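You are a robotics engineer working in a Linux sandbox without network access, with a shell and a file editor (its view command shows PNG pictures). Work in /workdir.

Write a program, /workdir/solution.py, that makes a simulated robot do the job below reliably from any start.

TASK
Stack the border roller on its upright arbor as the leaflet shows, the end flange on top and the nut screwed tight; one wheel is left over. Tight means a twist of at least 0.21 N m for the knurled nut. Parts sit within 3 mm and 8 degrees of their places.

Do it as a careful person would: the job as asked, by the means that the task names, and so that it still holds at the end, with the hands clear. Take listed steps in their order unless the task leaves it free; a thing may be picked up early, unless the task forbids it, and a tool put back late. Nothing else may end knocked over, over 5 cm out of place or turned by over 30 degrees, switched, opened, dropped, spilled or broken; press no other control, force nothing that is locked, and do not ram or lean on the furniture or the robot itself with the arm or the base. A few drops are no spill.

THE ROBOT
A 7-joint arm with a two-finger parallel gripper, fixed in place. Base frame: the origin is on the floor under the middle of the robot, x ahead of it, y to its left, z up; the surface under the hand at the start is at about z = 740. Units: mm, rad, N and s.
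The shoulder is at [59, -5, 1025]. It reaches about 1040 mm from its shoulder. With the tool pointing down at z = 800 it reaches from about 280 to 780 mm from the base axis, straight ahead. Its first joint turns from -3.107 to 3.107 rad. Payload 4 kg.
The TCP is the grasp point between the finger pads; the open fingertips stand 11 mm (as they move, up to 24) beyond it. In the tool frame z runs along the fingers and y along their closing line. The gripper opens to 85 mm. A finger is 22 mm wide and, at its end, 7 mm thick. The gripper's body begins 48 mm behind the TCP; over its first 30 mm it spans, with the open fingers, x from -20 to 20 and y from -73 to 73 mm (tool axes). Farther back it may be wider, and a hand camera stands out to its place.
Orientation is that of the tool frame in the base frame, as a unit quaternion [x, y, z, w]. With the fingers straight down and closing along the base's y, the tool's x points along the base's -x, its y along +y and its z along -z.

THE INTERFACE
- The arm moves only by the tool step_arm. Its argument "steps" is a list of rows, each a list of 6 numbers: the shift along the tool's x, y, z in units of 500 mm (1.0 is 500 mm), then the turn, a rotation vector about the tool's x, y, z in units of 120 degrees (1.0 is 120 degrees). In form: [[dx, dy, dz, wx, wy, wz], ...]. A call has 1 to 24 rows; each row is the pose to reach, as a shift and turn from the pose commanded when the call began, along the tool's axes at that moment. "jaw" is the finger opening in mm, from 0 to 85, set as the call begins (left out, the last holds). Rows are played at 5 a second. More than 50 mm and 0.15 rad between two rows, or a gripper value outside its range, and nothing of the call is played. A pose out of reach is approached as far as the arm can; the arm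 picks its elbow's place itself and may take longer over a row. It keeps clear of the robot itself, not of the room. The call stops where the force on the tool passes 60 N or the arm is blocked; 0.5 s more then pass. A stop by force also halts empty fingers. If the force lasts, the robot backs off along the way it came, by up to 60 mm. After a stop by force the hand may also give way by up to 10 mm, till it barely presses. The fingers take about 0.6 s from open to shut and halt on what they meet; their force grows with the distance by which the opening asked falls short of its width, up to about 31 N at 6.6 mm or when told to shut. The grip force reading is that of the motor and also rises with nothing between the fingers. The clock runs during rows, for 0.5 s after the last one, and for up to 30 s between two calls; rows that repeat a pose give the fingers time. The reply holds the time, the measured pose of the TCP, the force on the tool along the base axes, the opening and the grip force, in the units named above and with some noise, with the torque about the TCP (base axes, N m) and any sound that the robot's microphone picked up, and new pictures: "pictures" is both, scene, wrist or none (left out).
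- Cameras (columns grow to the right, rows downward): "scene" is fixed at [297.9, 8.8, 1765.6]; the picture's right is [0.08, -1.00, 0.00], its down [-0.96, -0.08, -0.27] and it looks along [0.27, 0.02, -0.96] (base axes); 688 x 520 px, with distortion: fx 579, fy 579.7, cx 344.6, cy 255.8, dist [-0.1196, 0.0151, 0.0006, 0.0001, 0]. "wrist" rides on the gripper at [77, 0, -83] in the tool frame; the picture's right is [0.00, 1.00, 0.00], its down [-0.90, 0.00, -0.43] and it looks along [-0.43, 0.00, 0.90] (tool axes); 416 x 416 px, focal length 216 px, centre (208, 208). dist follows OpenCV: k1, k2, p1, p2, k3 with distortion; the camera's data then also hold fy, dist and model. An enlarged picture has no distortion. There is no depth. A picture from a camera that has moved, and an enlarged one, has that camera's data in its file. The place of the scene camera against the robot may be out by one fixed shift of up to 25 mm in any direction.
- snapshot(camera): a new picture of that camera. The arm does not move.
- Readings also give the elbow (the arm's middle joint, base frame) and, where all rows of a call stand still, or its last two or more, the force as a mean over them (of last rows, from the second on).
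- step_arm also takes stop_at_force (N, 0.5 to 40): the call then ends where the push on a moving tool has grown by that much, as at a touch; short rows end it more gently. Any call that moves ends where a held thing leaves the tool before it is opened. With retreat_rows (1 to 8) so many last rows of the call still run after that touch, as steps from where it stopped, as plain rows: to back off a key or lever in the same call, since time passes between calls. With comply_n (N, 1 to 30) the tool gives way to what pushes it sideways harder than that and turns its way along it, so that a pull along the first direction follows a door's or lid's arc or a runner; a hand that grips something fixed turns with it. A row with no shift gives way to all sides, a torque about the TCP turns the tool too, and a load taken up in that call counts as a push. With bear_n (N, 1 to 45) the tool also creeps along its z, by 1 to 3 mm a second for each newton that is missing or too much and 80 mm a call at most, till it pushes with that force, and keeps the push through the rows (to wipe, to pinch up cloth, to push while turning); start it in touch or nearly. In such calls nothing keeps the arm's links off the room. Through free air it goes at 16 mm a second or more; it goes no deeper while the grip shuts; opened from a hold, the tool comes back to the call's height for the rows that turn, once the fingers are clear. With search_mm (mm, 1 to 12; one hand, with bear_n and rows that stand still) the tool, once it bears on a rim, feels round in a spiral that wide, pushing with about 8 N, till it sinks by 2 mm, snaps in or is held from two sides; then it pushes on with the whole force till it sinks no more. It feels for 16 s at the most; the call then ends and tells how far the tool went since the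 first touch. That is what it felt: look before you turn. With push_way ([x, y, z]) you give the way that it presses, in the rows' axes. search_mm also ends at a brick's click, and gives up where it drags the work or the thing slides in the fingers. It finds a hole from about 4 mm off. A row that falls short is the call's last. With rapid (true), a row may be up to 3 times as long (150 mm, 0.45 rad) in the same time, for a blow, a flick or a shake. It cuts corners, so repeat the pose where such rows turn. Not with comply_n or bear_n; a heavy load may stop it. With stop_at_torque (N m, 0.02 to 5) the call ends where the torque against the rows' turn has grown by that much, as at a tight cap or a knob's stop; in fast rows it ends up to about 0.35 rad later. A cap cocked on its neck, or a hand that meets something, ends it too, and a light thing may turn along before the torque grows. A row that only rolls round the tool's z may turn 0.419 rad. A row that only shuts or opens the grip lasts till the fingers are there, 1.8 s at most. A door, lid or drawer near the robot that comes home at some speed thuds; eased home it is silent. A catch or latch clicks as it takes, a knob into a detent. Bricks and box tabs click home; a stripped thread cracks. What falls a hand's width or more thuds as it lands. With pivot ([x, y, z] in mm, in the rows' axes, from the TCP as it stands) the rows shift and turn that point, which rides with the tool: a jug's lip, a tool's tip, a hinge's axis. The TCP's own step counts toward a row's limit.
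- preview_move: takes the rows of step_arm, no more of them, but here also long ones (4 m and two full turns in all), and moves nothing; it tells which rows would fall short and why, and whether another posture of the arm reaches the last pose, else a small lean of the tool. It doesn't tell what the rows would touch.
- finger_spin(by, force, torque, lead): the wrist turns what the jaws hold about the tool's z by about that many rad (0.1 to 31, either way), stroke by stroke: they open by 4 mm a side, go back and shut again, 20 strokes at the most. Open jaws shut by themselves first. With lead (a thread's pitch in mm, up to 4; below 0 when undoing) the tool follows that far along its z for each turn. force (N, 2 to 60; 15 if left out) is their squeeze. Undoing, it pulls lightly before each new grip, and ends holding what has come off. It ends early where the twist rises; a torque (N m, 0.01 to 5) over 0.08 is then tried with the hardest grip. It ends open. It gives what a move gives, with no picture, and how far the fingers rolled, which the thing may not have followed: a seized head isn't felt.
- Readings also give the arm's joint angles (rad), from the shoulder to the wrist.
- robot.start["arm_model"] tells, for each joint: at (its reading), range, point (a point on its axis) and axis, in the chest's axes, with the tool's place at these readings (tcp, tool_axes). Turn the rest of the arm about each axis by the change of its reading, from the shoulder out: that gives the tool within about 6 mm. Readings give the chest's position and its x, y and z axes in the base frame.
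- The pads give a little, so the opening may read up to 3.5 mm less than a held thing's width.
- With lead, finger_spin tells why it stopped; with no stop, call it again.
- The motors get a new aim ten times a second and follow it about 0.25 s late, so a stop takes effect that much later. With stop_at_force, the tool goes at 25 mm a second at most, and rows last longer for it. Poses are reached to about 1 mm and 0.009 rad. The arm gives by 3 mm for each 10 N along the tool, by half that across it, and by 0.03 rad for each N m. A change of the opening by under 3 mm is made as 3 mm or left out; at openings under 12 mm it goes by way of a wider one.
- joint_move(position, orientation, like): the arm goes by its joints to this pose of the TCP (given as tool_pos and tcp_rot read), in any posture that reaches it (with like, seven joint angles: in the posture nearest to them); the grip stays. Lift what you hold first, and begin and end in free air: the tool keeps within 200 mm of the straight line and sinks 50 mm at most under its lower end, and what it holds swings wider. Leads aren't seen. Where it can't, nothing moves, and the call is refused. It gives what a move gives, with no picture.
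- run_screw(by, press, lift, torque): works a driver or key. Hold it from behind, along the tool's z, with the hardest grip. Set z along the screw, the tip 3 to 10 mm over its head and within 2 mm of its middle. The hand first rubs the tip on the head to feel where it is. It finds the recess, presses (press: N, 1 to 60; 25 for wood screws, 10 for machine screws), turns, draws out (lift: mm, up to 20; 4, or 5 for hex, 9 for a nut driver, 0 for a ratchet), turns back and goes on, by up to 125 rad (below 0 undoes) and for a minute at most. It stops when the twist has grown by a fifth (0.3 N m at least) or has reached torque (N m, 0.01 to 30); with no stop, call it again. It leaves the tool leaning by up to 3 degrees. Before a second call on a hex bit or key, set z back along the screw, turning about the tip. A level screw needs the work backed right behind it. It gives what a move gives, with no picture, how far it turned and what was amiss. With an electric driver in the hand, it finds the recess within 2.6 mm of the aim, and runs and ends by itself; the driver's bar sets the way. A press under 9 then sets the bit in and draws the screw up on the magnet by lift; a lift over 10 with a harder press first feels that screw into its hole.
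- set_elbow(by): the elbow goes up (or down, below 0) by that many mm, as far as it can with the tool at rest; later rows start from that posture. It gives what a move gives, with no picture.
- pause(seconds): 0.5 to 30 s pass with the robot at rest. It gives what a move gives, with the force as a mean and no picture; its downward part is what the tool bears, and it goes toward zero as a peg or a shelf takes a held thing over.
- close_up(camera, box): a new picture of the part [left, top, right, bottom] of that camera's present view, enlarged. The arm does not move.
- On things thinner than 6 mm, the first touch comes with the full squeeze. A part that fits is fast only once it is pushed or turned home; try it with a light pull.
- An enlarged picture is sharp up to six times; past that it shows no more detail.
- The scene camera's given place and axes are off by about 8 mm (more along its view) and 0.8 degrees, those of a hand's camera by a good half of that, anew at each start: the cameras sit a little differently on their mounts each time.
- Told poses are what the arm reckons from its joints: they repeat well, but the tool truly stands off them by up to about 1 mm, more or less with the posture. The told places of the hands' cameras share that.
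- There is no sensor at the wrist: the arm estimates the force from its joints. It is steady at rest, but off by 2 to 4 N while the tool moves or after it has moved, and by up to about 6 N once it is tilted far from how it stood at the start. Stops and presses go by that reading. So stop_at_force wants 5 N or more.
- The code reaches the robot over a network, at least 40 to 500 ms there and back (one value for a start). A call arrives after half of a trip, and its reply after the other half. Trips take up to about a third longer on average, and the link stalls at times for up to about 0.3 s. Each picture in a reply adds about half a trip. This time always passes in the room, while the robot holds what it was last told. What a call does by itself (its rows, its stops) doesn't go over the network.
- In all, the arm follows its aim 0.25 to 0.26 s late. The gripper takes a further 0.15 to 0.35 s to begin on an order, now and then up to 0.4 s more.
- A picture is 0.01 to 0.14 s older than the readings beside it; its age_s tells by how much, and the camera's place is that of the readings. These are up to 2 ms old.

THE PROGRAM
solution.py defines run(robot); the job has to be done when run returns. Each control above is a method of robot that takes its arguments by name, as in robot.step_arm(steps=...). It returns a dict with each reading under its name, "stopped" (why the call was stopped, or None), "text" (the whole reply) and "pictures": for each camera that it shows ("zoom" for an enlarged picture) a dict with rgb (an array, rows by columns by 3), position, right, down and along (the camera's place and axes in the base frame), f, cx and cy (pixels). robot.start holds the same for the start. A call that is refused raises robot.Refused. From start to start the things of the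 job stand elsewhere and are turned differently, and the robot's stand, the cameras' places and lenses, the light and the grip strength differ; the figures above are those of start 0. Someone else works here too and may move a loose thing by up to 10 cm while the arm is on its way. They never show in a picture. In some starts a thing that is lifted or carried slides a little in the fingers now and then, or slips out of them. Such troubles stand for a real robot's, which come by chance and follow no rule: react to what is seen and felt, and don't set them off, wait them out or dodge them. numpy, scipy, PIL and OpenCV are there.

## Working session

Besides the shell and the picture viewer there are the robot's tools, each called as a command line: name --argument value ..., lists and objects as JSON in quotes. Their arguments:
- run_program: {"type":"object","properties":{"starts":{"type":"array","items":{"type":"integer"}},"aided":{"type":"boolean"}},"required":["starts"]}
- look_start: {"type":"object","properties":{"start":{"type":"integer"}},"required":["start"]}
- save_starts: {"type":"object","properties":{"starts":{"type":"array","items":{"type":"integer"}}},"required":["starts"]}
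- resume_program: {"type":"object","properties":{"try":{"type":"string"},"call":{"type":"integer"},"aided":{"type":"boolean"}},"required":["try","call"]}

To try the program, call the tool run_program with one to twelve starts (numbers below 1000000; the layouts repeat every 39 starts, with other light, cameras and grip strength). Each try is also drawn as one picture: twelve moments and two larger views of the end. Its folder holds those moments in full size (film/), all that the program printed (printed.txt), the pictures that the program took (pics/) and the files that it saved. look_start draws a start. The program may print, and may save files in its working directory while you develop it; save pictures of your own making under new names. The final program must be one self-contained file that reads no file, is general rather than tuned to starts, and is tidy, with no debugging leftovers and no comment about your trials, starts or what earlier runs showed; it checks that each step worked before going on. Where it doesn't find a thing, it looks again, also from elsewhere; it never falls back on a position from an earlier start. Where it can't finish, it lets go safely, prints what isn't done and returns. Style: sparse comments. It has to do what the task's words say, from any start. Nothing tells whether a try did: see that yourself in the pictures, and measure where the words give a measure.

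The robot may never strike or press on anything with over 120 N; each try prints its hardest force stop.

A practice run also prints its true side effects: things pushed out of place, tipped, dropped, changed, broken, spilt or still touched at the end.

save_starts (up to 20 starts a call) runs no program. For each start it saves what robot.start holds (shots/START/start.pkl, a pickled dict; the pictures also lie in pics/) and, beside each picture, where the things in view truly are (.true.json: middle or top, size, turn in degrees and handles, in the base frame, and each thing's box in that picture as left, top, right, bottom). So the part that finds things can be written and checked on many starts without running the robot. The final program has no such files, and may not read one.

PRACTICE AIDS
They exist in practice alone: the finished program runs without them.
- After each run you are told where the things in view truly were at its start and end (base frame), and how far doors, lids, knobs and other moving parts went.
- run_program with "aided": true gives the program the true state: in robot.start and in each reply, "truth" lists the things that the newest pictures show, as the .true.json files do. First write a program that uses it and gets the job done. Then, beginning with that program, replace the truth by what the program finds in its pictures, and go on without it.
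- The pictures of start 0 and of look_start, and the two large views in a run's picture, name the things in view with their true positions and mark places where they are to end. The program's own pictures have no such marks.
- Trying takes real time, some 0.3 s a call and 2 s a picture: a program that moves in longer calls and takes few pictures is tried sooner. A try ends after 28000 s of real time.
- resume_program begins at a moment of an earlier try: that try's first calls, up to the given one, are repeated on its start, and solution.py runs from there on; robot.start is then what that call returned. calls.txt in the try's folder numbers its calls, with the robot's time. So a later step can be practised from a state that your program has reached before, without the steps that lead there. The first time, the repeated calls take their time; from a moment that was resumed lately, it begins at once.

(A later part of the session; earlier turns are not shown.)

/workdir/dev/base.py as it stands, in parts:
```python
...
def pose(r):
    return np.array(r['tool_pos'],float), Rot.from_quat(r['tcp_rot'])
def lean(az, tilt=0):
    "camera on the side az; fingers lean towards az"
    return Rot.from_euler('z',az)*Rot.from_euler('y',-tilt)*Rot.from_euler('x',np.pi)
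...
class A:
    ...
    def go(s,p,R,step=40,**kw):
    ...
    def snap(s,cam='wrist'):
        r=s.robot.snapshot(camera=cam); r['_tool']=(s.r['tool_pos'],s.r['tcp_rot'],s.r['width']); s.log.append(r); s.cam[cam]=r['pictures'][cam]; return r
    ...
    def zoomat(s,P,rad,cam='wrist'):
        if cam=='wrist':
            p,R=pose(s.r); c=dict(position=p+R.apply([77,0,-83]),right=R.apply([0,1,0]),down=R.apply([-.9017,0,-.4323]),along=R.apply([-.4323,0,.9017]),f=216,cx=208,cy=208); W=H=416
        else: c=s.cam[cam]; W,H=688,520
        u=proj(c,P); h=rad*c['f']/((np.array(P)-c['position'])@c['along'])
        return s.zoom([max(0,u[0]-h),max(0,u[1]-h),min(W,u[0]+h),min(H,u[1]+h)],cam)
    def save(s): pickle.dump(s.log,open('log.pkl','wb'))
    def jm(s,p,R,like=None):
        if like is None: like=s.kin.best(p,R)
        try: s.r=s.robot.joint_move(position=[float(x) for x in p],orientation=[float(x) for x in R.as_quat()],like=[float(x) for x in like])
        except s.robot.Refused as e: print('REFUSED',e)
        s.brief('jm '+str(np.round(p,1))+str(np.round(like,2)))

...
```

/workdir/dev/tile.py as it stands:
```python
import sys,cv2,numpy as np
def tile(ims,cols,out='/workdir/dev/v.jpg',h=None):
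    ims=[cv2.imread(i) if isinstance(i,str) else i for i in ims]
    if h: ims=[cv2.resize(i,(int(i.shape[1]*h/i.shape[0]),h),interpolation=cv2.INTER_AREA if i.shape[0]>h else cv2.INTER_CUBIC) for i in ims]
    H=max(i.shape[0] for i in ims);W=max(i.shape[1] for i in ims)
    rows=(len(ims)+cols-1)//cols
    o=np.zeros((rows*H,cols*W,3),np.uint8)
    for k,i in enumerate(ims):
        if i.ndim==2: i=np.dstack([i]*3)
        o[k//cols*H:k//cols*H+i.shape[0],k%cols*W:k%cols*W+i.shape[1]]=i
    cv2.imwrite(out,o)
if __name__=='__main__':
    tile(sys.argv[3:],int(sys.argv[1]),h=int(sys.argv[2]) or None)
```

```bash
cd /workdir; head -14 $(ls -d runs/* | tail -1)/printed.txt
```

```text
jm [ 590  -50 1000][-0.31  0.22 -0.17  2.2   0.58 -0.17 -0.45] t 6.4 p [589.7, -48.9, 999.9] q [0.907, -0.001, 0.421, 0.0] F [-1.0, -0.2, -0.5] T [0.04, -0.32, 0.18] w 85.3 0.0 J [-0.312, 0.223, -0.169, 2.199, 0.557, -0.162, -0.428] el [146.1, -33.0, 1435.1] stop None 
zero t=7.6 p [589.8 -50.2 999.9] rot [-0.01  0.05 -0.26] F [-1.2, 0.0, -0.1] cam [ 576.8  -49.4 1112.8] tcp(cam) [ 590.53  -49.39 1000.42] rot(cam) [ 0.02  0.03 -0.17]
zero t=8.9 p [ 589.9  -50.2 1000. ] rot [-0.01  0.05 -0.26] F [-1.1, -0.1, -0.1] cam [ 576.8  -49.4 1112.9] tcp(cam) [ 590.56  -49.39 1000.52] rot(cam) [ 0.02  0.02 -0.17]
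zero t=10.3 p [ 589.8  -50.2 1000. ] rot [-0.01  0.05 -0.26] F [-1.2, -0.1, -0.2] cam [ 576.8  -49.4 1112.8] tcp(cam) [ 590.54  -49.39 1000.42] rot(cam) [ 0.02  0.02 -0.17]
pause t=12.3 p [ 589.8  -50.2 1000. ] rot [-0.01  0.05 -0.26] F [-1.1, -0.2, -0.2] cam [ 576.8  -49.4 1112.8] tcp(cam) [ 590.54  -49.39 1000.42] rot(cam) [ 0.02  0.02 -0.17]
pause t=14.6 p [ 589.8  -50.2 1000. ] rot [-0.01  0.05 -0.26] F [-0.9, -0.2, -0.1] cam [ 576.8  -49.4 1112.8] tcp(cam) [ 590.54  -49.39 1000.42] rot(cam) [ 0.02  0.02 -0.17]
y.3 t=16.1 p [ 589.8  -50.2 1000. ] rot [-0.01  0.05 -0.26] F [-0.9, -0.1, -0.1] cam [ 576.8  -49.4 1112.8] tcp(cam) [ 590.54  -49.39 1000.42] rot(cam) [ 0.02  0.02 -0.17]
y.3 t=17.3 p [ 589.8  -50.2 1000. ] rot [-0.01  0.05 -0.26] F [-0.9, -0.2, 0.1] cam [ 576.8  -49.4 1112.8] tcp(cam) [ 590.54  -49.39 1000.42] rot(cam) [ 0.02  0.02 -0.17]
y.3 t=18.5 p [ 590.3  -51.2 1000.1] rot [-0.01  0.05 -0.26] F [-0.7, 0.3, -0.2] cam [ 577.   -50.3 1112.8] tcp(cam) [ 590.77  -50.32 1000.42] rot(cam) [ 0.01  0.01 -0.19]
y.3 t=19.7 p [ 590.3  -51.1 1000.1] rot [-0.01  0.05 -0.26] F [-0.6, 0.3, -0.1] cam [ 577.   -50.2 1112.8] tcp(cam) [ 590.77  -50.23 1000.42] rot(cam) [ 0.01  0.01 -0.18]
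y.3 t=20.9 p [ 590.3  -51.1 1000.1] rot [-0.01  0.05 -0.26] F [-0.6, 0.3, -0.2] cam [ 577.   -50.2 1112.8] tcp(cam) [ 590.77  -50.23 1000.42] rot(cam) [ 0.01  0.01 -0.18]
z-10 t=22.7 p [590.  -51.6 989.4] rot [-0.01  0.05 -0.26] F [-1.4, 0.3, -0.3] cam [ 577.   -50.9 1102.4] tcp(cam) [590.67 -50.88 990.01] rot(cam) [ 0.03  0.06 -0.17]
z-10 t=24.4 p [590.  -51.5 980.6] rot [-0.01  0.05 -0.26] F [0.3, 0.3, 1.1] cam [ 576.9  -50.8 1093. ] tcp(cam) [590.68 -50.83 980.63] rot(cam) [ 0.01  0.   -0.21]
z-10 t=26.2 p [589.8 -51.4 970.5] rot [-0.11  0.05 -0.3 ] F [0.5, -0.3, -0.3] cam [ 576.5  -50.4 1083.2] tcp(cam) [590.31 -50.47 970.83] rot(cam) [-0.01 -0.01 -0.21]
```

```bash
cd /workdir; cat dev/base.py - > solution.py <<'E'
def tip(w): return -33+np.sqrt(57.15**2-(w/2-6)**2)
def run(robot):
    a=A(robot)
    T=robot.start['truth']; T=T['things'] if isinstance(T,dict) else T
    ax=np.array([597.6,-49.8,0]); top=778.; th=np.radians(50)
    seq=[T[i] for i in (6,1,4)]
    for t in seq:
        c=np.array(t['centre']); c[2]=740; D=t['size'][0]; H=t['size'][2]
        rad=np.arctan2(c[1],c[0]-59)+(.5 if t is T[6] else 0); y=np.radians(t['yaw'])
        az=y+np.round((rad-y)/(np.pi/2))*np.pi/2
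        def tcp(c,az):
            R=lean(az,th); return c+[np.cos(az),np.sin(az),2]-R.apply([-11,0,tip(D)]),R
        p,R=tcp(c,az)
        a.jm(p+[0,0,230],R); a.go(p+[0,0,45],R,jaw=D+16); a.snap(); a.zoomat(c+[0,0,H],45)
        a.go(p,R,step=5,stop_at_force=8); a.snap()
        a.go(p,R,jaw=0); a.zoomat(c+[0,0,H],45)
        a.go(p+[0,0,210],R); a.zoomat(c+[0,0,H+210],45)
        p,R=tcp(ax+[0,0,940],0)
        a.go(p,R); a.go(p,R); a.snap(); a.zoomat(ax+[0,0,940+H],45)
        p,R=tcp(ax+[0,0,885],0)
        a.go(p,R,step=3,stop_at_force=10); a.zoomat(ax+[0,0,885+H],45)
        p,R=tcp(ax+[0,0,top+1],0)
        a.go(p,R,step=6,stop_at_force=10); a.snap('scene'); a.zoomat(ax+[-40,0,860],150,'scene')
        a.go(p,R,jaw=D+16)
        a.go(p+[0,0,170],R); a.zoomat(ax+[0,0,top+H],45)
        top+=H
    a.save()
E
```

```text
(no output)
```

run_program --starts '[28]' --aided true

```text
start 28: the program ran to its end; ended at 108 s after 66 calls; force stops 0; side effects: none; picture: runs/008_start28/film.png
truly, at the start (base frame, mm): stripe wheel middle [482.0, -195.0, 746.0], turned -172.0 degrees; zigzag wheel middle [724.0, 218.0, 751.0], turned -72.0 degrees; spacer wheel middle [672.0, -252.0, 746.0], turned -175.0 degrees; diamond wheel middle [436.0, 38.0, 755.0], turned -60.0 degrees; spacer wheel middle [607.0, 252.0, 746.0], turned -22.0 degrees; zigzag wheel middle [521.0, -355.0, 751.0], turned -55.0 degrees; stripe wheel middle [644.0, 70.0, 746.0], turned 105.0 degrees; end flange middle [656.0, -168.0, 745.0], turned -113.0 degrees; knurled nut middle [680.0, -81.0, 747.0], turned -89.0 degrees
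truly, at the end (base frame, mm): stripe wheel middle [482.0, -195.0, 746.0], turned -172.0 degrees; zigzag wheel middle [600.0, -50.0, 804.0], turned -89.0 degrees; spacer wheel middle [672.0, -252.0, 746.0], turned -175.0 degrees; diamond wheel middle [436.0, 38.0, 755.0], turned -60.0 degrees; spacer wheel middle [600.0, -50.0, 821.0], turned -89.0 degrees; zigzag wheel middle [521.0, -355.0, 751.0], turned -55.0 degrees; stripe wheel middle [600.0, -50.0, 786.0], turned 89.0 degrees; end flange middle [656.0, -168.0, 745.0], turned -113.0 degrees; knurled nut middle [680.0, -81.0, 747.0], turned -89.0 degrees; dot wheel middle [560.0, 175.0, 751.0], turned -85.0 degrees; leaflet middle [887.0, -117.0, 873.0], turned -105.0 degrees
8 0.1 J [-0.044, 0.525, -0.14, 1.717, -1.089, 0.798, 1.88] el [270.0, -13.9, 1389.0] stop None 
[603.7 243.8 809.7] t 81.4 p [603.1, 245.2, 809.1] q [0.75, 0.507, 0.351, -0.238] F [-1.7, 0.2, -1.3] T [0.18, -0.2, -0.15] w 57.7 0.0 J [-0.14, 0.911, -0.29, 1.826, -1.503, 0.571, 2.566] el [387.1, -52.0, 1283.9] stop None 
[603.7 243.8 764.7] t 85.0 p [604.3, 243.5, 765.4] q [0.751, 0.507, 0.351, -0.238] F [-2.2, 1.3, -1.8] T [0.07, -0.33, -0.29] w 57.7 0.1 J [-0.148, 1.014, -0.295, 1.806, -1.593, 0.559, 2.712] el [411.1, -58.1, 1249.1] stop None 
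[603.7 243.8 764.7] t 87.3 p [603.5, 243.7, 764.3] q [0.751, 0.508, 0.35, -0.235] F [-1.0, 1.1, -1.4] T [0.21, -0.16, -0.18] w 42.1 28.2 J [-0.145, 1.012, -0.295, 1.812, -1.602, 0.552, 2.721] el [411.0, -57.0, 1249.0] stop None 
[603.7 243.8 974.7] t 89.9 p [603.9, 243.9, 974.7] q [0.751, 0.507, 0.352, -0.235] F [-2.0, 1.2, -1.1] T [0.1, -0.27, -0.26] w 42.1 27.9 J [-0.077, 0.564, -0.187, 1.745, -1.127, 0.752, 1.958] el [283.1, -22.0, 1380.9] stop None 
[588.7 -49.8 964.7] t 93.2 p [588.0, -50.8, 964.6] q [0.907, -0.002, 0.42, -0.002] F [-0.2, 1.7, -0.2] T [-0.07, -0.17, -0.07] w 42.1 28.2 J [-0.002, 0.297, 0.213, 2.267, -2.52, 0.344, 2.628] el [184.0, -6.0, 1427.1] stop None 
[588.7 -49.8 964.7] t 94.3 p [588.9, -48.8, 964.7] q [0.907, 0.0, 0.422, 0.002] F [0.8, 0.5, 0.4] T [0.07, 0.04, 0.12] w 42.1 27.3 J [0.026, 0.298, 0.232, 2.269, -2.548, 0.344, 2.653] el [185.1, -2.0, 1426.9] stop None 
[588.7 -49.8 909.7] t 99.8 p [590.7, -51.9, 910.4] q [0.905, 0.002, 0.426, 0.001] F [2.4, -2.6, 2.2] T [-0.06, -0.14, 0.2] w 42.1 27.8 J [0.192, 0.487, 0.489, 2.339, -2.557, 0.628, 2.635] el [256.9, 32.0, 1395.0] stop None 
[588.7 -49.8 838.7] t 102.3 p [590.6, -51.8, 892.9] q [0.905, 0.002, 0.426, 0.002] F [4.0, -2.2, -2.3] T [0.17, -0.3, 0.22] w 42.1 27.5 J [0.206, 0.548, 0.508, 2.353, -2.592, 0.7, 2.655] el [279.2, 38.8, 1381.9] stop stopped in row 5: the force on the tool changed by as much as was asked; the commanded pose now lies on the row's line, as far along as the tool got 
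[588.7 -49.8 838.7] t 104.9 p [586.5, -47.2, 839.2] q [0.907, -0.002, 0.42, -0.002] F [0.4, 0.8, 0.3] T [-0.02, -0.05, 0.24] w 58.5 0.0 J [0.239, 0.738, 0.553, 2.382, -2.655, 0.895, 2.649] el [339.0, 61.1, 1334.1] stop None 
[ 588.7  -49.8 1008.7] t 107.6 p [588.9, -49.8, 1007.7] q [0.907, -0.002, 0.421, -0.002] F [0.5, 0.5, 0.4] T [0.04, -0.02, 0.23] w 58.5 0.0 J [0.063, 0.195, 0.276, 2.203, -2.101, 0.225, 2.203] el [143.9, 0.1, 1436.9] stop None
```

```bash
cd /workdir; sed 's/ q \[[^]]*\]//; s/ el \[[^]]*\]//' runs/008_start28/printed.txt | cut -c1-200 | head -24; python3 dev/tile.py 5 330 $(ls runs/008_start28/pics/*.png | tail -n +3 | grep -v scene| head -20)
```

```text
jm [637.2  68.2 993.1][-0.25  0.35 -0.34  2.06  0.58 -0.13 -0.37] t 6.6 p [637.0, 68.2, 992.7] F [-0.7, 0.2, -0.8] T [0.07, -0.25, 0.08] w 85.3 0.0 J [-0.26, 0.354, -0.351, 2.058, 0.604, -0.12, -0.391
[637.2  68.2 808.1] t 8.5 p [638.6, 66.7, 807.8] F [-1.3, 1.7, -1.2] T [-0.07, -0.19, -0.12] w 72.0 0.1 J [0.052, 0.801, 0.051, 2.192, 0.309, -0.742, -0.098] stop None 
[637.2  68.2 763.1] t 12.1 p [637.0, 69.3, 763.8] F [-1.1, -0.6, -0.1] T [0.12, -0.11, 0.23] w 72.0 0.0 J [0.066, 0.929, 0.059, 2.18, 0.272, -0.853, -0.066] stop None 
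[637.2  68.2 763.1] t 14.2 p [637.1, 68.3, 763.9] F [0.0, 0.2, 1.4] T [0.13, -0.32, 0.13] w 55.9 28.1 J [0.051, 0.932, 0.054, 2.18, 0.293, -0.86, -0.07] stop None 
[637.2  68.2 973.1] t 17.5 p [638.4, 68.8, 971.8] F [-1.4, 1.1, -2.1] T [0.08, -0.33, -0.03] w 55.9 27.9 J [-0.168, 0.387, -0.239, 2.082, 0.545, -0.192, -0.33] stop None 
[590.5 -49.8 963.1] t 19.7 p [590.4, -49.5, 962.6] F [0.1, 1.0, -1.0] T [0.08, -0.19, 0.06] w 55.9 27.7 J [-0.192, 0.307, -0.026, 2.258, 0.405, -0.312, -0.278] stop None 
[590.5 -49.8 963.1] t 20.8 p [590.6, -49.8, 963.7] F [0.4, 0.6, -0.5] T [0.03, -0.08, 0.16] w 55.9 28.0 J [-0.178, 0.305, -0.012, 2.262, 0.394, -0.314, -0.264] stop None 
[590.5 -49.8 908.1] t 26.3 p [592.5, -50.6, 909.2] F [4.9, -1.4, 1.4] T [0.0, 0.0, 0.23] w 55.9 27.6 J [-0.129, 0.463, 0.059, 2.32, 0.316, -0.534, -0.173] stop None 
[590.5 -49.8 802.1] t 31.9 p [591.4, -51.3, 803.7] F [5.0, -3.4, 4.1] T [0.07, -0.19, 0.37] w 55.9 27.9 J [-0.091, 0.81, 0.115, 2.36, 0.23, -0.923, -0.096] stop None 
[590.5 -49.8 802.1] t 35.2 p [587.8, -47.7, 799.5] F [0.8, 0.6, 0.0] T [-0.01, 0.03, 0.08] w 72.8 0.1 J [-0.087, 0.806, 0.11, 2.358, 0.23, -0.894, -0.105] stop None 
[590.5 -49.8 972.1] t 37.2 p [589.9, -49.4, 973.3] F [0.0, 0.5, -0.6] T [-0.05, -0.13, 0.07] w 72.8 0.0 J [-0.216, 0.281, -0.059, 2.243, 0.431, -0.264, -0.3] stop None 
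jm [717.3 215.8 993.1][ 0.32  0.52  0.    1.73  0.07  0.02 -0.07] t 40.9 p [717.1, 215.4, 993.0] F [0.0, 0.7, -0.8] T [0.06, -0.11, -0.02] w 72.8 0.1 J [0.307, 0.522, -0.012, 1.726, 0.239, 0.023, -0.2
[717.3 215.8 808.1] t 42.7 p [717.7, 216.5, 808.3] F [-0.5, 0.3, -1.6] T [0.13, -0.32, 0.07] w 72.8 0.1 J [0.408, 0.881, 0.138, 1.838, 0.145, -0.456, -0.216] stop None 
[717.3 215.8 763.1] t 47.2 p [717.3, 215.9, 763.2] F [0.5, 0.1, -1.4] T [0.21, -0.25, 0.17] w 72.8 0.2 J [0.412, 0.984, 0.143, 1.826, 0.122, -0.545, -0.208] stop None 
[717.3 215.8 763.1] t 49.5 p [717.1, 215.7, 763.0] F [-0.1, -0.1, -1.2] T [0.2, -0.22, 0.07] w 55.9 27.7 J [0.41, 0.981, 0.141, 1.82, 0.126, -0.525, -0.209] stop None 
[717.3 215.8 973.1] t 52.1 p [716.5, 215.6, 973.2] F [-1.9, 0.6, -1.7] T [0.16, -0.42, -0.02] w 55.9 27.5 J [0.332, 0.552, 0.021, 1.756, 0.202, -0.042, -0.209] stop None 
[590.5 -49.8 963.1] t 55.0 p [591.1, -49.5, 963.0] F [-0.4, 0.8, 0.4] T [0.01, -0.05, 0.08] w 55.9 27.4 J [-0.171, 0.309, 0.007, 2.264, 0.454, -0.332, -0.318] stop None 
[590.5 -49.8 963.1] t 56.1 p [590.4, -49.3, 962.9] F [-0.5, 0.9, 0.0] T [0.03, -0.06, 0.03] w 55.9 27.8 J [-0.152, 0.305, 0.019, 2.258, 0.431, -0.311, -0.311] stop None 
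[590.5 -49.8 908.1] t 61.6 p [592.4, -50.7, 909.6] F [3.6, -0.8, 1.8] T [-0.05, 0.04, 0.06] w 55.9 27.3 J [-0.093, 0.461, 0.103, 2.323, 0.333, -0.539, -0.206] stop None 
[590.5 -49.8 815.1] t 66.8 p [592.2, -51.0, 815.9] F [5.9, -1.0, 1.3] T [0.02, -0.14, 0.04] w 55.9 28.0 J [-0.077, 0.766, 0.133, 2.358, 0.251, -0.876, -0.12] stop None 
[590.5 -49.8 815.1] t 69.2 p [586.8, -48.5, 812.9] F [0.3, 0.4, -0.4] T [0.09, -0.07, 0.15] w 72.8 0.1 J [-0.077, 0.764, 0.133, 2.365, 0.257, -0.866, -0.12] stop None 
[590.5 -49.8 985.1] t 71.3 p [590.8, -50.1, 985.6] F [1.0, 0.1, 0.1] T [0.06, -0.08, 0.13] w 72.8 0.1 J [-0.243, 0.255, -0.084, 2.227, 0.499, -0.232, -0.37] stop None 
jm [603.7 243.8 994.7][-0.04  0.53 -0.14  1.72 -1.1   0.8   1.89] t 79.5 p [603.9, 243.5, 995.0] F [-2.0, -0.1, -1.5] T [0.35, -0.23, -0.25] w 72.8 0.1 J [-0.044, 0.525, -0.14, 1.717, -1.089, 0.798, 1
[603.7 243.8 809.7] t 81.4 p [603.1, 245.2, 809.1] F [-1.7, 0.2, -1.3] T [0.18, -0.2, -0.15] w 57.7 0.0 J [-0.14, 0.911, -0.29, 1.826, -1.503, 0.571, 2.566] stop None 
```

View /workdir/dev/v.jpg

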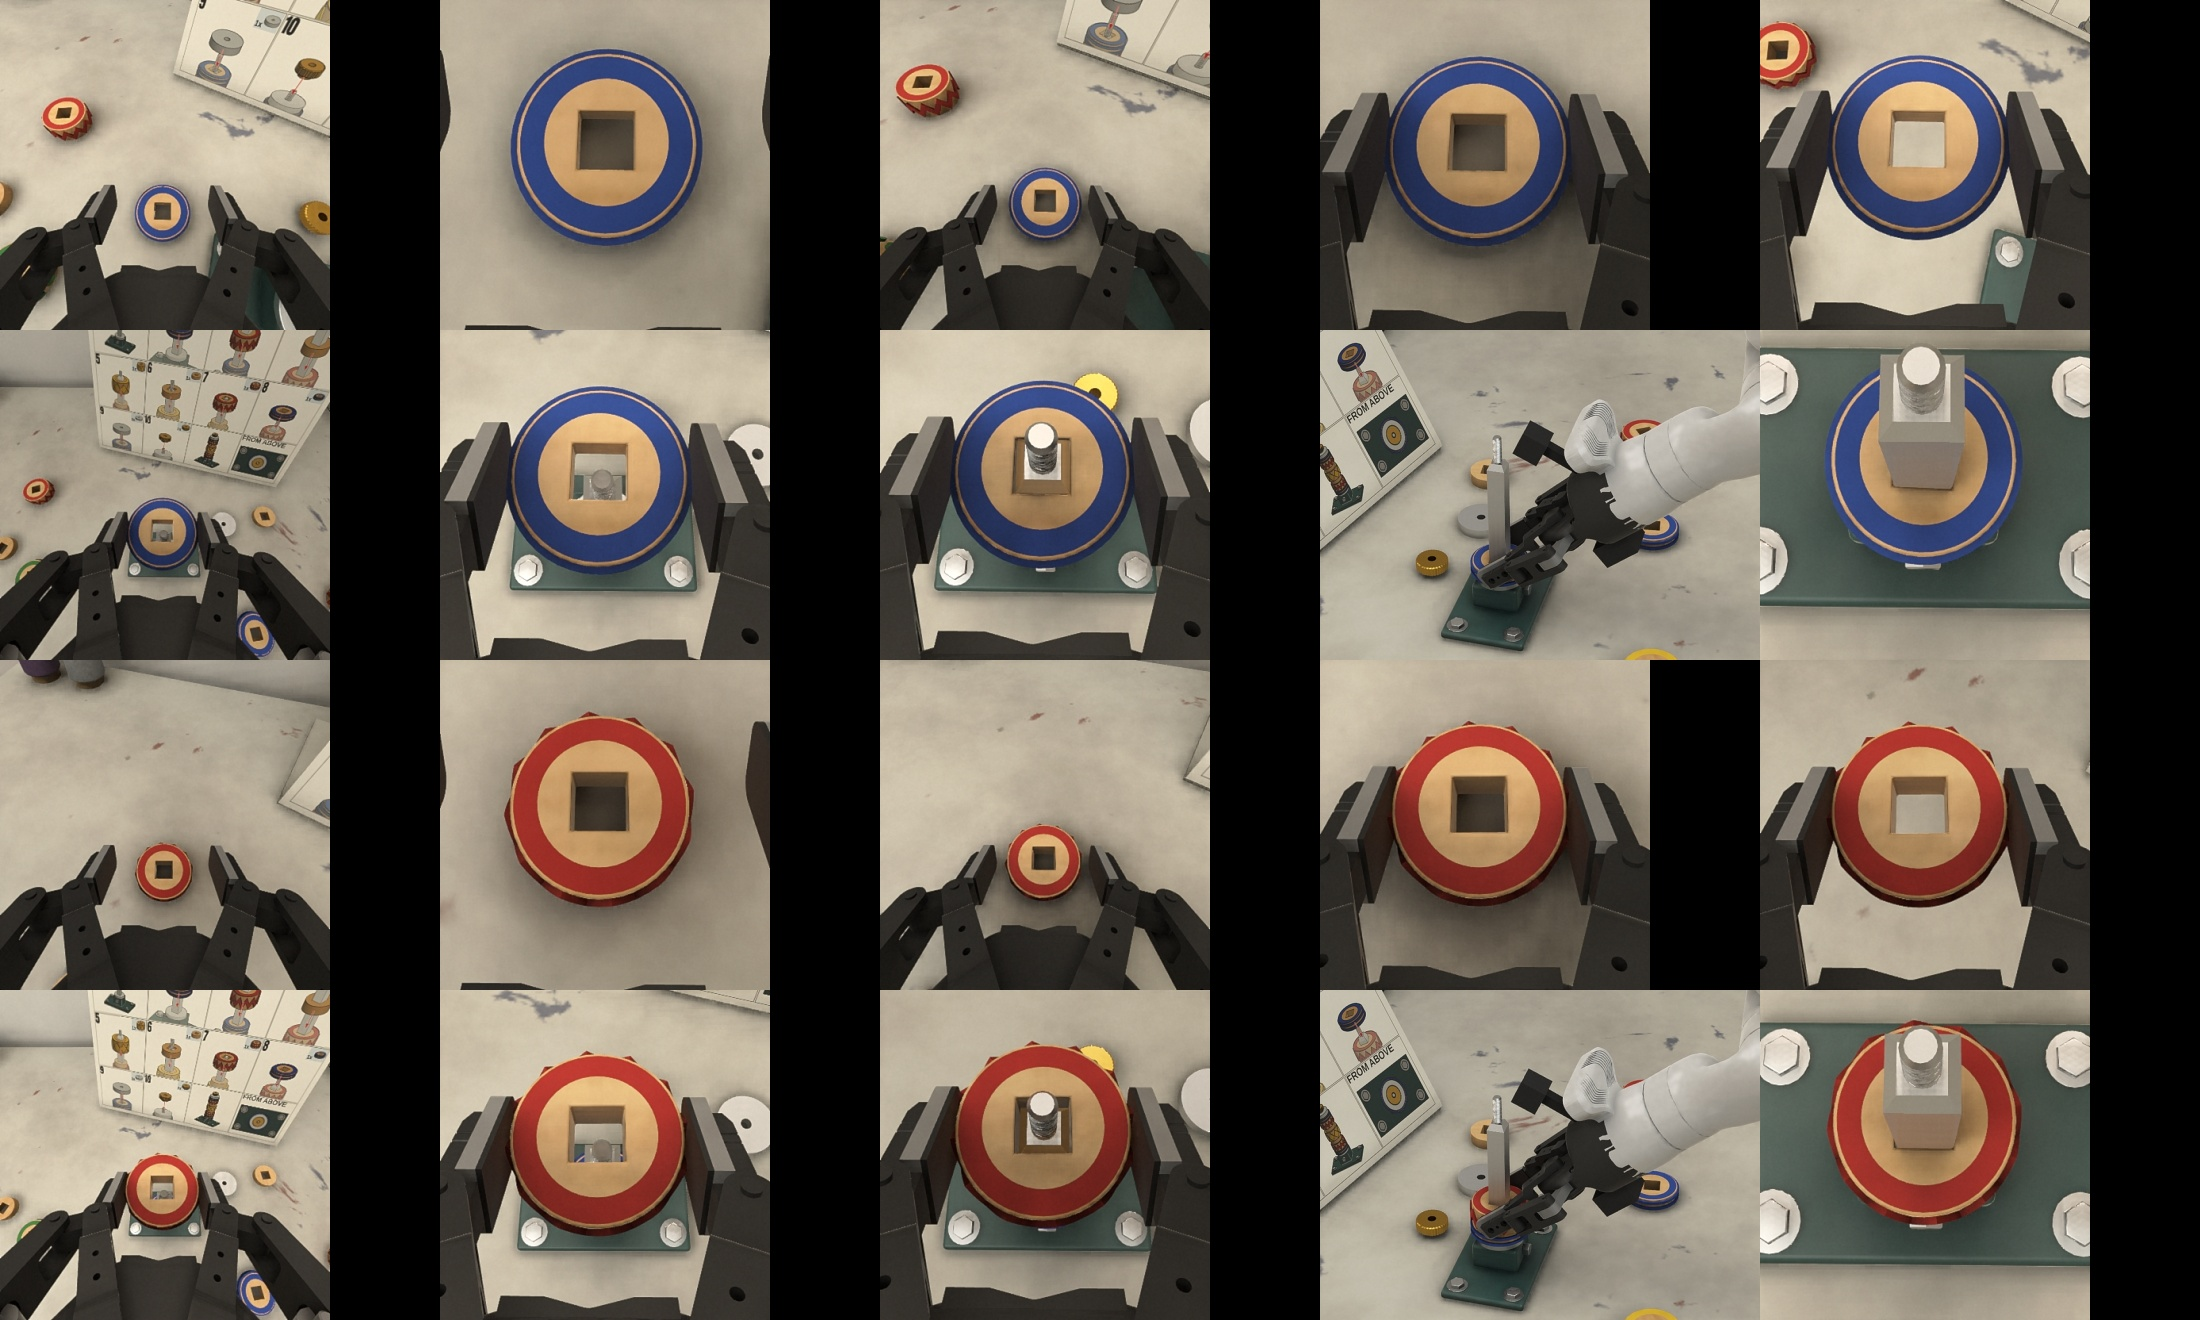

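```bash
mkdir -p /workdir/src; cd /workdir; cat > src/a_head.py <<'E'
"""Stack the border roller on its arbor, add the end flange and screw the nut tight."""
from collections import namedtuple

import cv2
import numpy as np
from scipy import ndimage
from scipy.optimize import least_squares
from scipy.spatial.transform import Rotation as Rot

TABLE = 740.0
UP = np.array([0.0, 0.0, 1.0])

# The arbor; heights are above the table.
PLATE_HALF = np.array([38.0, 62.0])
PLATE_TOP = 8.0
WASHERS = np.array([[26.5, 51.0], [-26.5, 51.0], [-26.5, -51.0], [26.5, -51.0]])
WASHER_RADIUS, WASHER_TOP = 9.5, 9.5
COLLAR_RADIUS, COLLAR_TOP = 23.0, 40.0
STUD_RADIUS, STUD_TOP = 3.2, 190.0

CAMERA_AT = np.array([77.0, 0.0, -83.0])
CAMERA_AXES = Rot.from_matrix(np.array([[0, 1, 0], [-0.9021, 0, -0.4315], [-0.4315, 0, 0.9021]]).T)


def unit(angle):
    angle = np.asarray(angle, float)
    return np.stack([np.cos(angle), np.sin(angle), np.zeros_like(angle)], -1)


def spin(angle):
    return Rot.from_rotvec(UP * angle)


def wrap(angle, period=2 * np.pi):
    return (angle + period / 2) % period - period / 2


def at(xy, z):
    xy = np.asarray(xy, float)[..., :2]
    return np.concatenate([xy, np.broadcast_to(z, xy.shape[:-1])[..., None]], -1)


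def circle(count):
    return unit((np.arange(count) + 0.5) * 2 * np.pi / count)

E
cat > src/b_view.py <<'E'

class View:
    """A picture with its camera; mount is the camera's shift and turn from its told pose."""

    def __init__(self, picture, mount=None):
        self.rgb = np.asarray(picture["rgb"], np.float32)
        self.told_at = np.array(picture["position"], float)
        self.told_axes = Rot.from_matrix(np.array([picture[k] for k in ("right", "down", "along")]).T)
        self.focal = np.array([picture["f"], picture.get("fy", picture["f"])], float)
        self.centre = np.array([picture["cx"], picture["cy"]], float) - 0.5
        self.dist = picture.get("dist")
        self.set_mount(np.zeros(6) if mount is None else mount)

    def set_mount(self, mount):
        self.origin = self.told_at + self.told_axes.apply(mount[:3])
        self.axes = (self.told_axes * Rot.from_rotvec(mount[3:])).as_matrix()

    def project(self, points):
        local = (points - self.origin) @ self.axes
        xy = local[..., :2] / np.maximum(local[..., 2:], 1e-3)
        if self.dist is not None:
            k1, k2, p1, p2, k3 = self.dist
            x, y = xy[..., 0], xy[..., 1]
            r2 = x * x + y * y
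            gain = np.where(r2 < 2, 1 + k1 * r2 + k2 * r2 ** 2 + k3 * r2 ** 3, 1)
            xy = np.stack([x * gain + 2 * p1 * x * y + p2 * (r2 + 2 * x * x),
                           y * gain + p1 * (r2 + 2 * y * y) + 2 * p2 * x * y], -1)
        return xy * self.focal + self.centre

    def sample(self, points, image=None):
        """The image's values at these points of the room, NaN outside the picture."""
        image = self.rgb if image is None else image
        pixels = np.clip(self.project(points), -1e4, 1e4).astype(np.float32)
        flat = pixels.reshape(-1, 2)
        grid = np.resize(flat, (len(flat) // 1024 + 1, 1024, 2))
        values = cv2.remap(image, grid, None, cv2.INTER_LINEAR, borderValue=(np.nan,) * 4)
        return values.reshape(-1, *image.shape[2:])[:len(flat)].reshape(pixels.shape[:-1] + image.shape[2:])

    def mm_per_pixel(self, point):
        return (point - self.origin) @ self.axes[:, 2] / self.focal[0]

    def table_colour(self):
        pixels = self.rgb[::4, ::4].reshape(-1, 3)
        top = pixels.max(1)
        plain = (top > 0.6 * np.percentile(top, 90)) & (pixels.min(1) > 0.68 * top)
        return np.median(pixels[plain] if plain.any() else pixels, 0) + 1


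def tones(rgb, white):
    """Lightness, redness and yellowness against a white, on a log scale."""
    r, g, b = np.moveaxis(np.log((rgb + 12) / (white + 12)), -1, 0)
    return np.stack([(r + g + b) / 3, r - g, (r + g) / 2 - b], -1).astype(np.float32)


def ground(low, high, step, z):
    x, y = np.meshgrid(np.arange(low[0], high[0], step), np.arange(low[1], high[1], step), indexing="ij")
    return at(np.stack([x, y], -1), z)


def peaks(score, size, floor):
    best = (score == ndimage.maximum_filter(score, size)) & (score > floor)
    return sorted(zip(*np.nonzero(best)), key=lambda ij: -score[ij])


def plate_paint(tone):
    dark = np.clip((-tone[..., 0] - 0.3) / 0.3, 0, 1)
    green = np.clip((-tone[..., 1] - 0.04) / 0.1, 0, 1)
    return np.nan_to_num(dark * green)


def find_plates(view):
    """Likely places of the arbor's plate, as (score, x, y, yaw), the best first."""
    step = 2.5
    points = ground((0, -900), (1050, 900), step, TABLE + PLATE_TOP)
    paint = plate_paint(tones(view.sample(points), view.table_colour()))
    patch = ground((-90, -90), (91, 91), step, 0).reshape(-1, 3)
    yaws = np.radians(np.arange(0, 180, 5))
    scores = []
    for yaw in yaws:
        local = np.abs(spin(-yaw).apply(patch)[:, :2])
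        outside = (local - PLATE_HALF).max(1)
        washer = np.linalg.norm(local - WASHERS[0], axis=1)
        green = (outside < -1) & (washer > WASHER_RADIUS + 1) & (np.linalg.norm(local, axis=1) > 30)
        rim = (outside > 3) & (outside < 14)
        bright = washer < WASHER_RADIUS - 2
        kernel = green / green.sum() - rim / rim.sum() - 0.5 * bright / bright.sum()
        scores.append(cv2.filter2D(paint, -1, kernel.reshape(73, 73).astype(np.float32)))
    best, which = np.max(scores, 0), np.argmax(scores, 0)
    found = []
    for ij in peaks(best, 31, 0.25)[:3]:
        x, y = points[ij][:2]
        ahead = np.arctan2(y, x)
        found.append((best[ij], x, y, ahead + wrap(yaws[which[ij]] - ahead, np.pi)))
    return found

E
cat > dev/lib.py <<'E'
import glob,sys,pickle,json
sys.path.insert(0,'/workdir/dev')
from tile import tile
for f in sorted(glob.glob('/workdir/src/[a-y]_*.py')): exec(compile(open(f).read(),f,'exec'))
np.set_printoptions(suppress=True,linewidth=200,precision=2)
def start(s): return pickle.load(open(f'/workdir/shots/{s}/start.pkl','rb'))
def bgr(x): return np.ascontiguousarray(np.nan_to_num(x)[...,::-1].clip(0,255).astype('u1'))
E
python3 - <<'E'
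exec(open('/workdir/dev/lib.py').read())
import time
for s in range(39):
    d=start(s); t=time.time()
    print(s,*[' | '+' '.join('(%.2f %.0f %.0f %.0f)'%(a,x,y,np.degrees(w)) for a,x,y,w in find_plates(View(d['pictures'][c]))) for c in ('wrist','scene')],'%.1f'%(time.time()-t))
E
```

```text
0  | (0.69 595 0 0) (0.47 878 -80 -10) (0.26 1042 -570 60)  | (0.91 612 15 -0) (0.41 882 -72 -25) (0.27 605 88 -20) 1.2
1  | (0.61 600 50 -0) (0.61 908 -88 -45) (0.39 962 -482 25)  | (0.83 588 45 -0) (0.33 872 -105 0) (0.28 1048 195 90) 1.1
2  | (0.57 935 -118 -20) (0.55 655 52 -0) (0.26 938 -50 25)  | (0.80 652 40 -0) (0.35 895 -142 -15) (0.26 992 -588 5) 1.1
3  | (0.79 595 5 0) (0.50 975 -655 -105) (0.27 578 -65 0)  | (0.69 615 15 0) (0.44 855 -228 -45) (0.26 875 -160 20) 1.1
4  | (0.75 648 0 0) (0.40 1030 -520 -100) (0.26 628 -70 -0)  | (0.89 652 12 -0) (0.35 1008 -518 20) (0.35 915 -225 -5) 1.1
5  | (0.66 912 -158 80) (0.50 595 -58 -0) (0.46 950 -570 -5)  | (0.90 608 -28 0) (0.32 885 -158 10) (0.25 588 -98 -0) 1.1
6  | (0.84 690 -50 0) (0.32 970 -248 45) (0.32 1012 -310 55)  | (0.83 702 -50 0) (0.53 1045 -562 -20) (0.35 985 -290 25) 1.1
7  | (0.82 650 100 -0) (0.65 932 -98 65) (0.33 1048 -575 -90)  | (0.88 650 92 0) (0.39 990 -445 25) (0.34 910 -105 -0) 1.1
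8  | (0.79 595 200 0) (0.60 830 0 -5) (0.33 1028 -312 -45)  | (0.69 610 205 0) (0.56 845 30 -30) (0.52 978 -285 -55) 1.1
9  | (0.81 425 -495 -45) (0.35 522 -748 -55) (0.31 572 -690 -20)  | (0.86 415 -500 -45) (0.32 518 -710 -45) (0.26 452 -435 -45) 1.1
10  | (0.80 652 -45 0) (0.59 905 -205 -45) (0.27 905 -138 30)  | (0.91 655 -55 0) (0.38 1010 -558 -90) (0.32 868 -210 0) 1.1
11  | (0.73 650 -48 0) (0.55 932 -220 65) (0.43 1020 -580 40)  | (0.91 675 -48 -0) (0.44 1048 -702 -85) (0.33 918 -240 -0) 1.1
12  | (0.74 662 -52 0) (0.48 998 -190 15) (0.26 642 20 -0)  | (0.87 668 -60 -0) (0.35 962 -218 15) (0.26 650 -135 5) 1.1
13  | (0.78 600 -2 -0) (0.49 955 -548 20) (0.27 862 -142 25)  | (0.91 595 12 0) (0.33 830 -185 -10) 1.1
14  | (0.77 608 90 -0) (0.65 855 50 45) (0.25 588 18 -0)  | (0.84 602 100 -0) (0.33 828 85 -0) (0.30 965 -420 45) 1.1
15  | (0.86 648 152 0) (0.42 868 -88 45) (0.33 855 -25 20)  | (0.90 640 122 0) (0.29 818 -118 -15) (0.26 622 55 5) 1.1
16  | (0.78 642 -52 0) (0.55 928 -172 65)  | (0.92 662 -25 0) (0.28 935 -140 -20) 1.1
17  | (0.49 898 -272 0) (0.44 638 -50 -0) (0.29 1008 -532 -90)  | (0.88 632 -40 -0) (0.36 862 -280 -5) (0.26 610 -110 -0) 1.1
18  |   | (0.51 612 8 0) (0.40 840 -122 -0) 1.1
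19  | (0.62 600 8 0) (0.49 888 -182 -0)  | (0.92 582 18 -0) (0.28 820 -185 -15) (0.25 560 -52 0) 1.1
20  | (0.74 352 -575 -45) (0.38 945 318 55) (0.26 282 -615 -45)  | (0.89 370 -565 -45) (0.37 455 -828 -45) (0.27 305 -600 -45) 1.1
21  | (0.71 905 -152 -65) (0.28 898 -85 40)  | (0.88 612 -5 -0) (0.33 885 -178 5) (0.26 592 68 -0) 1.1
22  | (0.74 598 -10 0) (0.29 902 -120 30) (0.27 880 -40 25)  | (0.85 592 -5 -0) (0.40 870 -82 -25) (0.33 940 -540 -15) 1.1
23  | (0.82 650 8 -0) (0.62 945 -122 65) (0.39 1048 -668 -90)  | (0.92 652 -8 -0) (0.33 900 -148 0) (0.25 630 65 0) 1.1
24  | (0.75 702 55 0) (0.50 940 -190 10) (0.37 1048 -490 -0)  | (0.88 688 55 0) (0.49 1048 -545 -90) (0.48 1048 -470 -90) 1.1
25  | (0.39 595 45 -0) (0.28 572 -28 0)  | (0.91 602 55 -0) (0.34 860 -125 -0) (0.26 582 -15 -0) 1.1
26  | (0.72 598 -5 0) (0.37 898 -302 45)  | (0.82 610 10 0) (0.34 862 -262 0) (0.33 960 -458 -45) 1.1
27  | (0.60 700 2 -0) (0.38 992 -108 15)  | (0.71 690 10 0) (0.48 1048 -488 -90) (0.34 1045 -605 15) 1.1
28  | (0.64 812 -245 -70) (0.38 958 -535 -90) (0.33 590 -52 0)  | (0.65 592 -30 0) (0.48 792 -275 15) (0.43 972 -712 -95) 1.1
29  | (0.46 425 488 45)  | (0.90 410 490 45) (0.33 582 618 45) (0.26 445 425 45) 1.1
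30  | (0.62 860 -85 -10) (0.55 590 95 0) (0.46 1048 -430 -0)  | (0.50 608 105 0) (0.38 845 -98 -15) (0.28 988 -555 0) 1.1
31  | (0.72 595 205 -0) (0.59 852 15 -40) (0.26 865 85 20)  | (0.79 618 200 0) (0.33 838 -12 -20) 1.0
32  | (0.81 645 45 0) (0.40 950 -28 45) (0.39 1002 -518 25)  | (0.94 652 60 -0) (0.33 945 8 0) (0.28 635 130 -10) 1.1
33  | (0.78 595 -198 -0) (0.58 860 -408 60) (0.25 578 -128 -0)  | (0.88 590 -192 0) (0.36 815 -422 -15) (0.27 568 -265 0) 1.0
34  | (0.66 490 430 45)  | (0.85 512 428 45) (0.38 892 410 45) (0.26 445 462 45) 1.1
35  | (0.65 938 -248 45) (0.57 650 2 -0)  | (0.71 658 12 -0) (0.57 950 -272 30) (0.36 1042 -670 45) 1.0
36  | (0.36 655 5 0) (0.29 628 72 45) (0.26 680 72 -45)  | (0.89 652 -15 0) (0.34 898 -285 -0) (0.29 1005 -475 -20) 1.1
37  | (0.73 590 -52 0)  | (0.93 610 -50 0) (0.38 965 -522 -45) (0.29 878 -142 -0) 1.0
38  | (0.70 835 10 -45) (0.32 600 55 0) (0.25 578 128 0)  | (0.79 590 48 -0) (0.31 802 -18 -20) (0.27 572 -22 5) 1.1
```

```bash
cd /workdir; cat > src/e_arm.py <<'E'

def lean(azimuth, tilt):
    """The tool with its camera towards azimuth and its fingers leaning that way by tilt."""
    return spin(azimuth) * Rot.from_euler("y", -tilt) * Rot.from_euler("x", np.pi)


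def finger_tip(opening):
    """How far the fingertips stand beyond the TCP."""
    return np.sqrt(57.15 ** 2 - (opening / 2 - 6) ** 2) - 33


class Kinematics:
    UNEASE = np.array([0, 0, 1, 0, 0.15, 0, 0.1])

    def __init__(self, start):
        model = start["arm_model"]
        chest, origin = np.array(start["chest axes"]).T, np.array(start["chest position"])
        self.rest = np.array(model["at"])
        self.low, self.high = (np.array(model["range"]) + [0.08, -0.08]).T
        self.points = np.array(model["point"]) @ chest.T + origin
        self.axes = np.array(model["axis"]) @ chest.T
        self.axes /= np.linalg.norm(self.axes, axis=1, keepdims=True)
        self.tcp = chest @ model["tcp"] + origin
        self.tool = Rot.from_matrix(chest @ np.array(model["tool_axes"]).T).as_matrix()

    def forward(self, joints):
        """The TCP, the tool's axes, and each joint's point and axis."""
        turns = Rot.from_rotvec(self.axes * (joints - self.rest)[:, None]).as_matrix()
        rot, shift, points, axes = np.eye(3), np.zeros(3), [], []
        for point, axis, turn in zip(self.points, self.axes, turns):
            points.append(rot @ point + shift)
            axes.append(rot @ axis)
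            shift = shift + rot @ (point - turn @ point)
            rot = rot @ turn
        return rot @ self.tcp + shift, rot @ self.tool, np.array(points), np.array(axes)

    def solve(self, position, rot, joints):
        goal = rot.as_matrix()
        for step in range(70):
            tcp, tool, points, axes = self.forward(joints)
            error = np.r_[(position - tcp) / 300, Rot.from_matrix(goal @ tool.T).as_rotvec()]
            if step > 35 and np.abs(error).max() < 1e-3:
                return joints
            jac = np.vstack([np.cross(axes, tcp - points).T / 300, axes.T])
            inverse = jac.T @ np.linalg.inv(jac @ jac.T + 1e-3 * np.eye(6))
            ease = -0.6 * self.UNEASE * joints * (step < 35)
            change = inverse @ (error - jac @ ease) + ease
            joints = np.clip(joints + change / max(1, np.abs(change).max() / 0.4), self.low, self.high)
        return None

    def posture(self, position, rot):
        """The easiest elbow-up posture for this pose, or None."""
        wrist = position - rot.apply([0, 0, 309]) - self.points[1]
        if not 265 < np.linalg.norm(wrist) < 724:
            return None
        heading = np.arctan2(wrist[1], wrist[0])
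        seeds = ([0, 1, 0], [0, -1, 0], [1.5, 1, -1.5], [-1.5, 1, 1.5])
        found = [self.solve(position, rot, np.array([heading, 0.6, 0, 1.5, *seed])) for seed in seeds]
        found = [q for q in found if q is not None and abs(q[2]) < 1]
        return min(found, key=lambda q: self.UNEASE @ q ** 2, default=None)


class Arm:
    """The robot's controls, with poses in the base frame."""

    def __init__(self, robot):
        self.robot = robot
        self.kinematics = Kinematics(robot.start)
        self.mount = np.zeros(6)
        self.take(robot.start)
        self.aim = self.pose

    def take(self, reply):
        self.reply = reply
        self.pose = np.array(reply["tool_pos"], float), Rot.from_quat(reply["tcp_rot"])
        self.joints = np.array(reply["joint angles"], float)
        self.force = np.array(reply["contact_force"], float)
        self.width = reply["width"]
        self.stopped = reply["stopped"]

    def move(self, position, rot=None, stride=40.0, **options):
        """Go straight there; False if something stopped the arm."""
        rot = self.aim[1] if rot is None else rot
        while True:
            here, axes = self.aim
            shift, turn = axes.inv().apply(position - here), (axes.inv() * rot).as_rotvec()
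            count = int(np.ceil(max(np.linalg.norm(shift) / stride, np.linalg.norm(turn) / 0.12, 1)))
            parts = np.arange(1, min(count, 24) + 1) / count
            rows = np.outer(parts, np.r_[shift / 500, turn / np.radians(120)])
            self.take(self.robot.step_arm(steps=rows.tolist(), **options))
            self.aim = here + axes.apply(shift * parts[-1]), axes * Rot.from_rotvec(turn * parts[-1])
            astray = np.linalg.norm(self.aim[0] - self.pose[0]) > 10
            if self.stopped or astray or (self.aim[1].inv() * self.pose[1]).magnitude() > 0.08:
                self.aim = self.pose
                return False
            if count <= 24:
                return True

    def grip(self, opening):
        self.take(self.robot.step_arm(steps=[[0.0] * 6], jaw=float(opening)))

    def swing(self, position, rot, joints):
        self.take(self.robot.joint_move(position=list(map(float, position)),
                                        orientation=rot.as_quat().tolist(), like=joints.tolist()))
        self.aim = self.pose if self.stopped else (position, rot)

    def picture(self, box=None):
        if box is None:
            return View(self.robot.snapshot(camera="wrist")["pictures"]["wrist"], self.mount)
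        return View(self.robot.close_up(camera="wrist", box=box)["pictures"]["zoom"], self.mount)

    def close_up(self, points):
        """An enlarged wrist picture that holds these points."""
        wrist = self.robot.start["pictures"]["wrist"]
        position, rot = self.pose
        axes = (rot * CAMERA_AXES).as_matrix()
        told = dict(wrist, position=position + rot.apply(CAMERA_AT), **dict(zip(("right", "down", "along"), axes.T)))
        pixels = View(told, self.mount).project(np.reshape(points, (-1, 3)))
        size = np.array(wrist["rgb"].shape[1::-1])
        half = np.clip(np.ptp(pixels, axis=0).max() / 2, size.min() / 12, size.min() / 2)
        middle = np.clip((pixels.min(0) + pixels.max(0)) / 2, half, size - half)
        return self.picture([int(round(v)) for v in np.r_[middle - half, middle + half]])

E
cat > dev/z_collect.py <<'E'

def run(robot):
    import pickle
    arm = Arm(robot)
    _, x, y, yaw = find_plates(View(robot.start["pictures"]["scene"]))[0]
    c = np.array([x, y, TABLE])
    log = {}
    def goto(p, R):
        q = arm.kinematics.posture(p, R)
        if q is None:
            print('no posture', p); return False
        arm.swing(p, R, q); print(arm.reply['time'], p.round(), arm.joints, arm.stopped); return True
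    def keep(name, v):
        log.setdefault(name, []).append((v.__dict__, arm.pose))
    for k, side in enumerate((-260, 260, 0)):
        cam = c + spin(yaw).apply([-70, side, 450])
        R = lean(np.arctan2(cam[1], cam[0]) * 0.5 + yaw * 0.5, np.radians(15))
        if goto(cam - R.apply(CAMERA_AT), R):
            for box in ([0, 0, 240, 240], [176, 0, 416, 240]):
                keep('survey', arm.picture(box))
    v = arm.picture(); keep('full', v)
    _, x, y, yaw = min(find_plates(v), key=lambda f: np.hypot(f[1] - x, f[2] - y))
    c = np.array([x, y, TABLE])
    box = c + np.r_[circle(12) * 85, circle(4) * 25 + UP * STUD_TOP]
    keep('plate', arm.close_up(box))
    for az, tilt, z in ((-1.57, 0, 240), (1.57, 0, 240), (0, 0, 240), (-.8, .87, 235), (.8, .87, 235), (0, .87, 235)):
        if goto(c + UP * z - unit(yaw + az) * (10 if tilt else -10), lean(yaw + az, tilt)):
            keep('plate', arm.close_up(box))
            keep('stud', arm.close_up(c + circle(4) * 25 + UP * STUD_TOP))
    keep('leaflet', arm.picture([0, 0, 416, 416]))
    log['truth'] = arm.reply.get('truth')
    for k in log:
        if k != 'truth':
            for d, _ in log[k]: d['rgb'] = d['rgb'].astype('u1')
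    pickle.dump(log, open('log.pkl', 'wb'))
E
cat src/[a-y]_*.py dev/z_collect.py > solution.py
```

```text
(no output)
```

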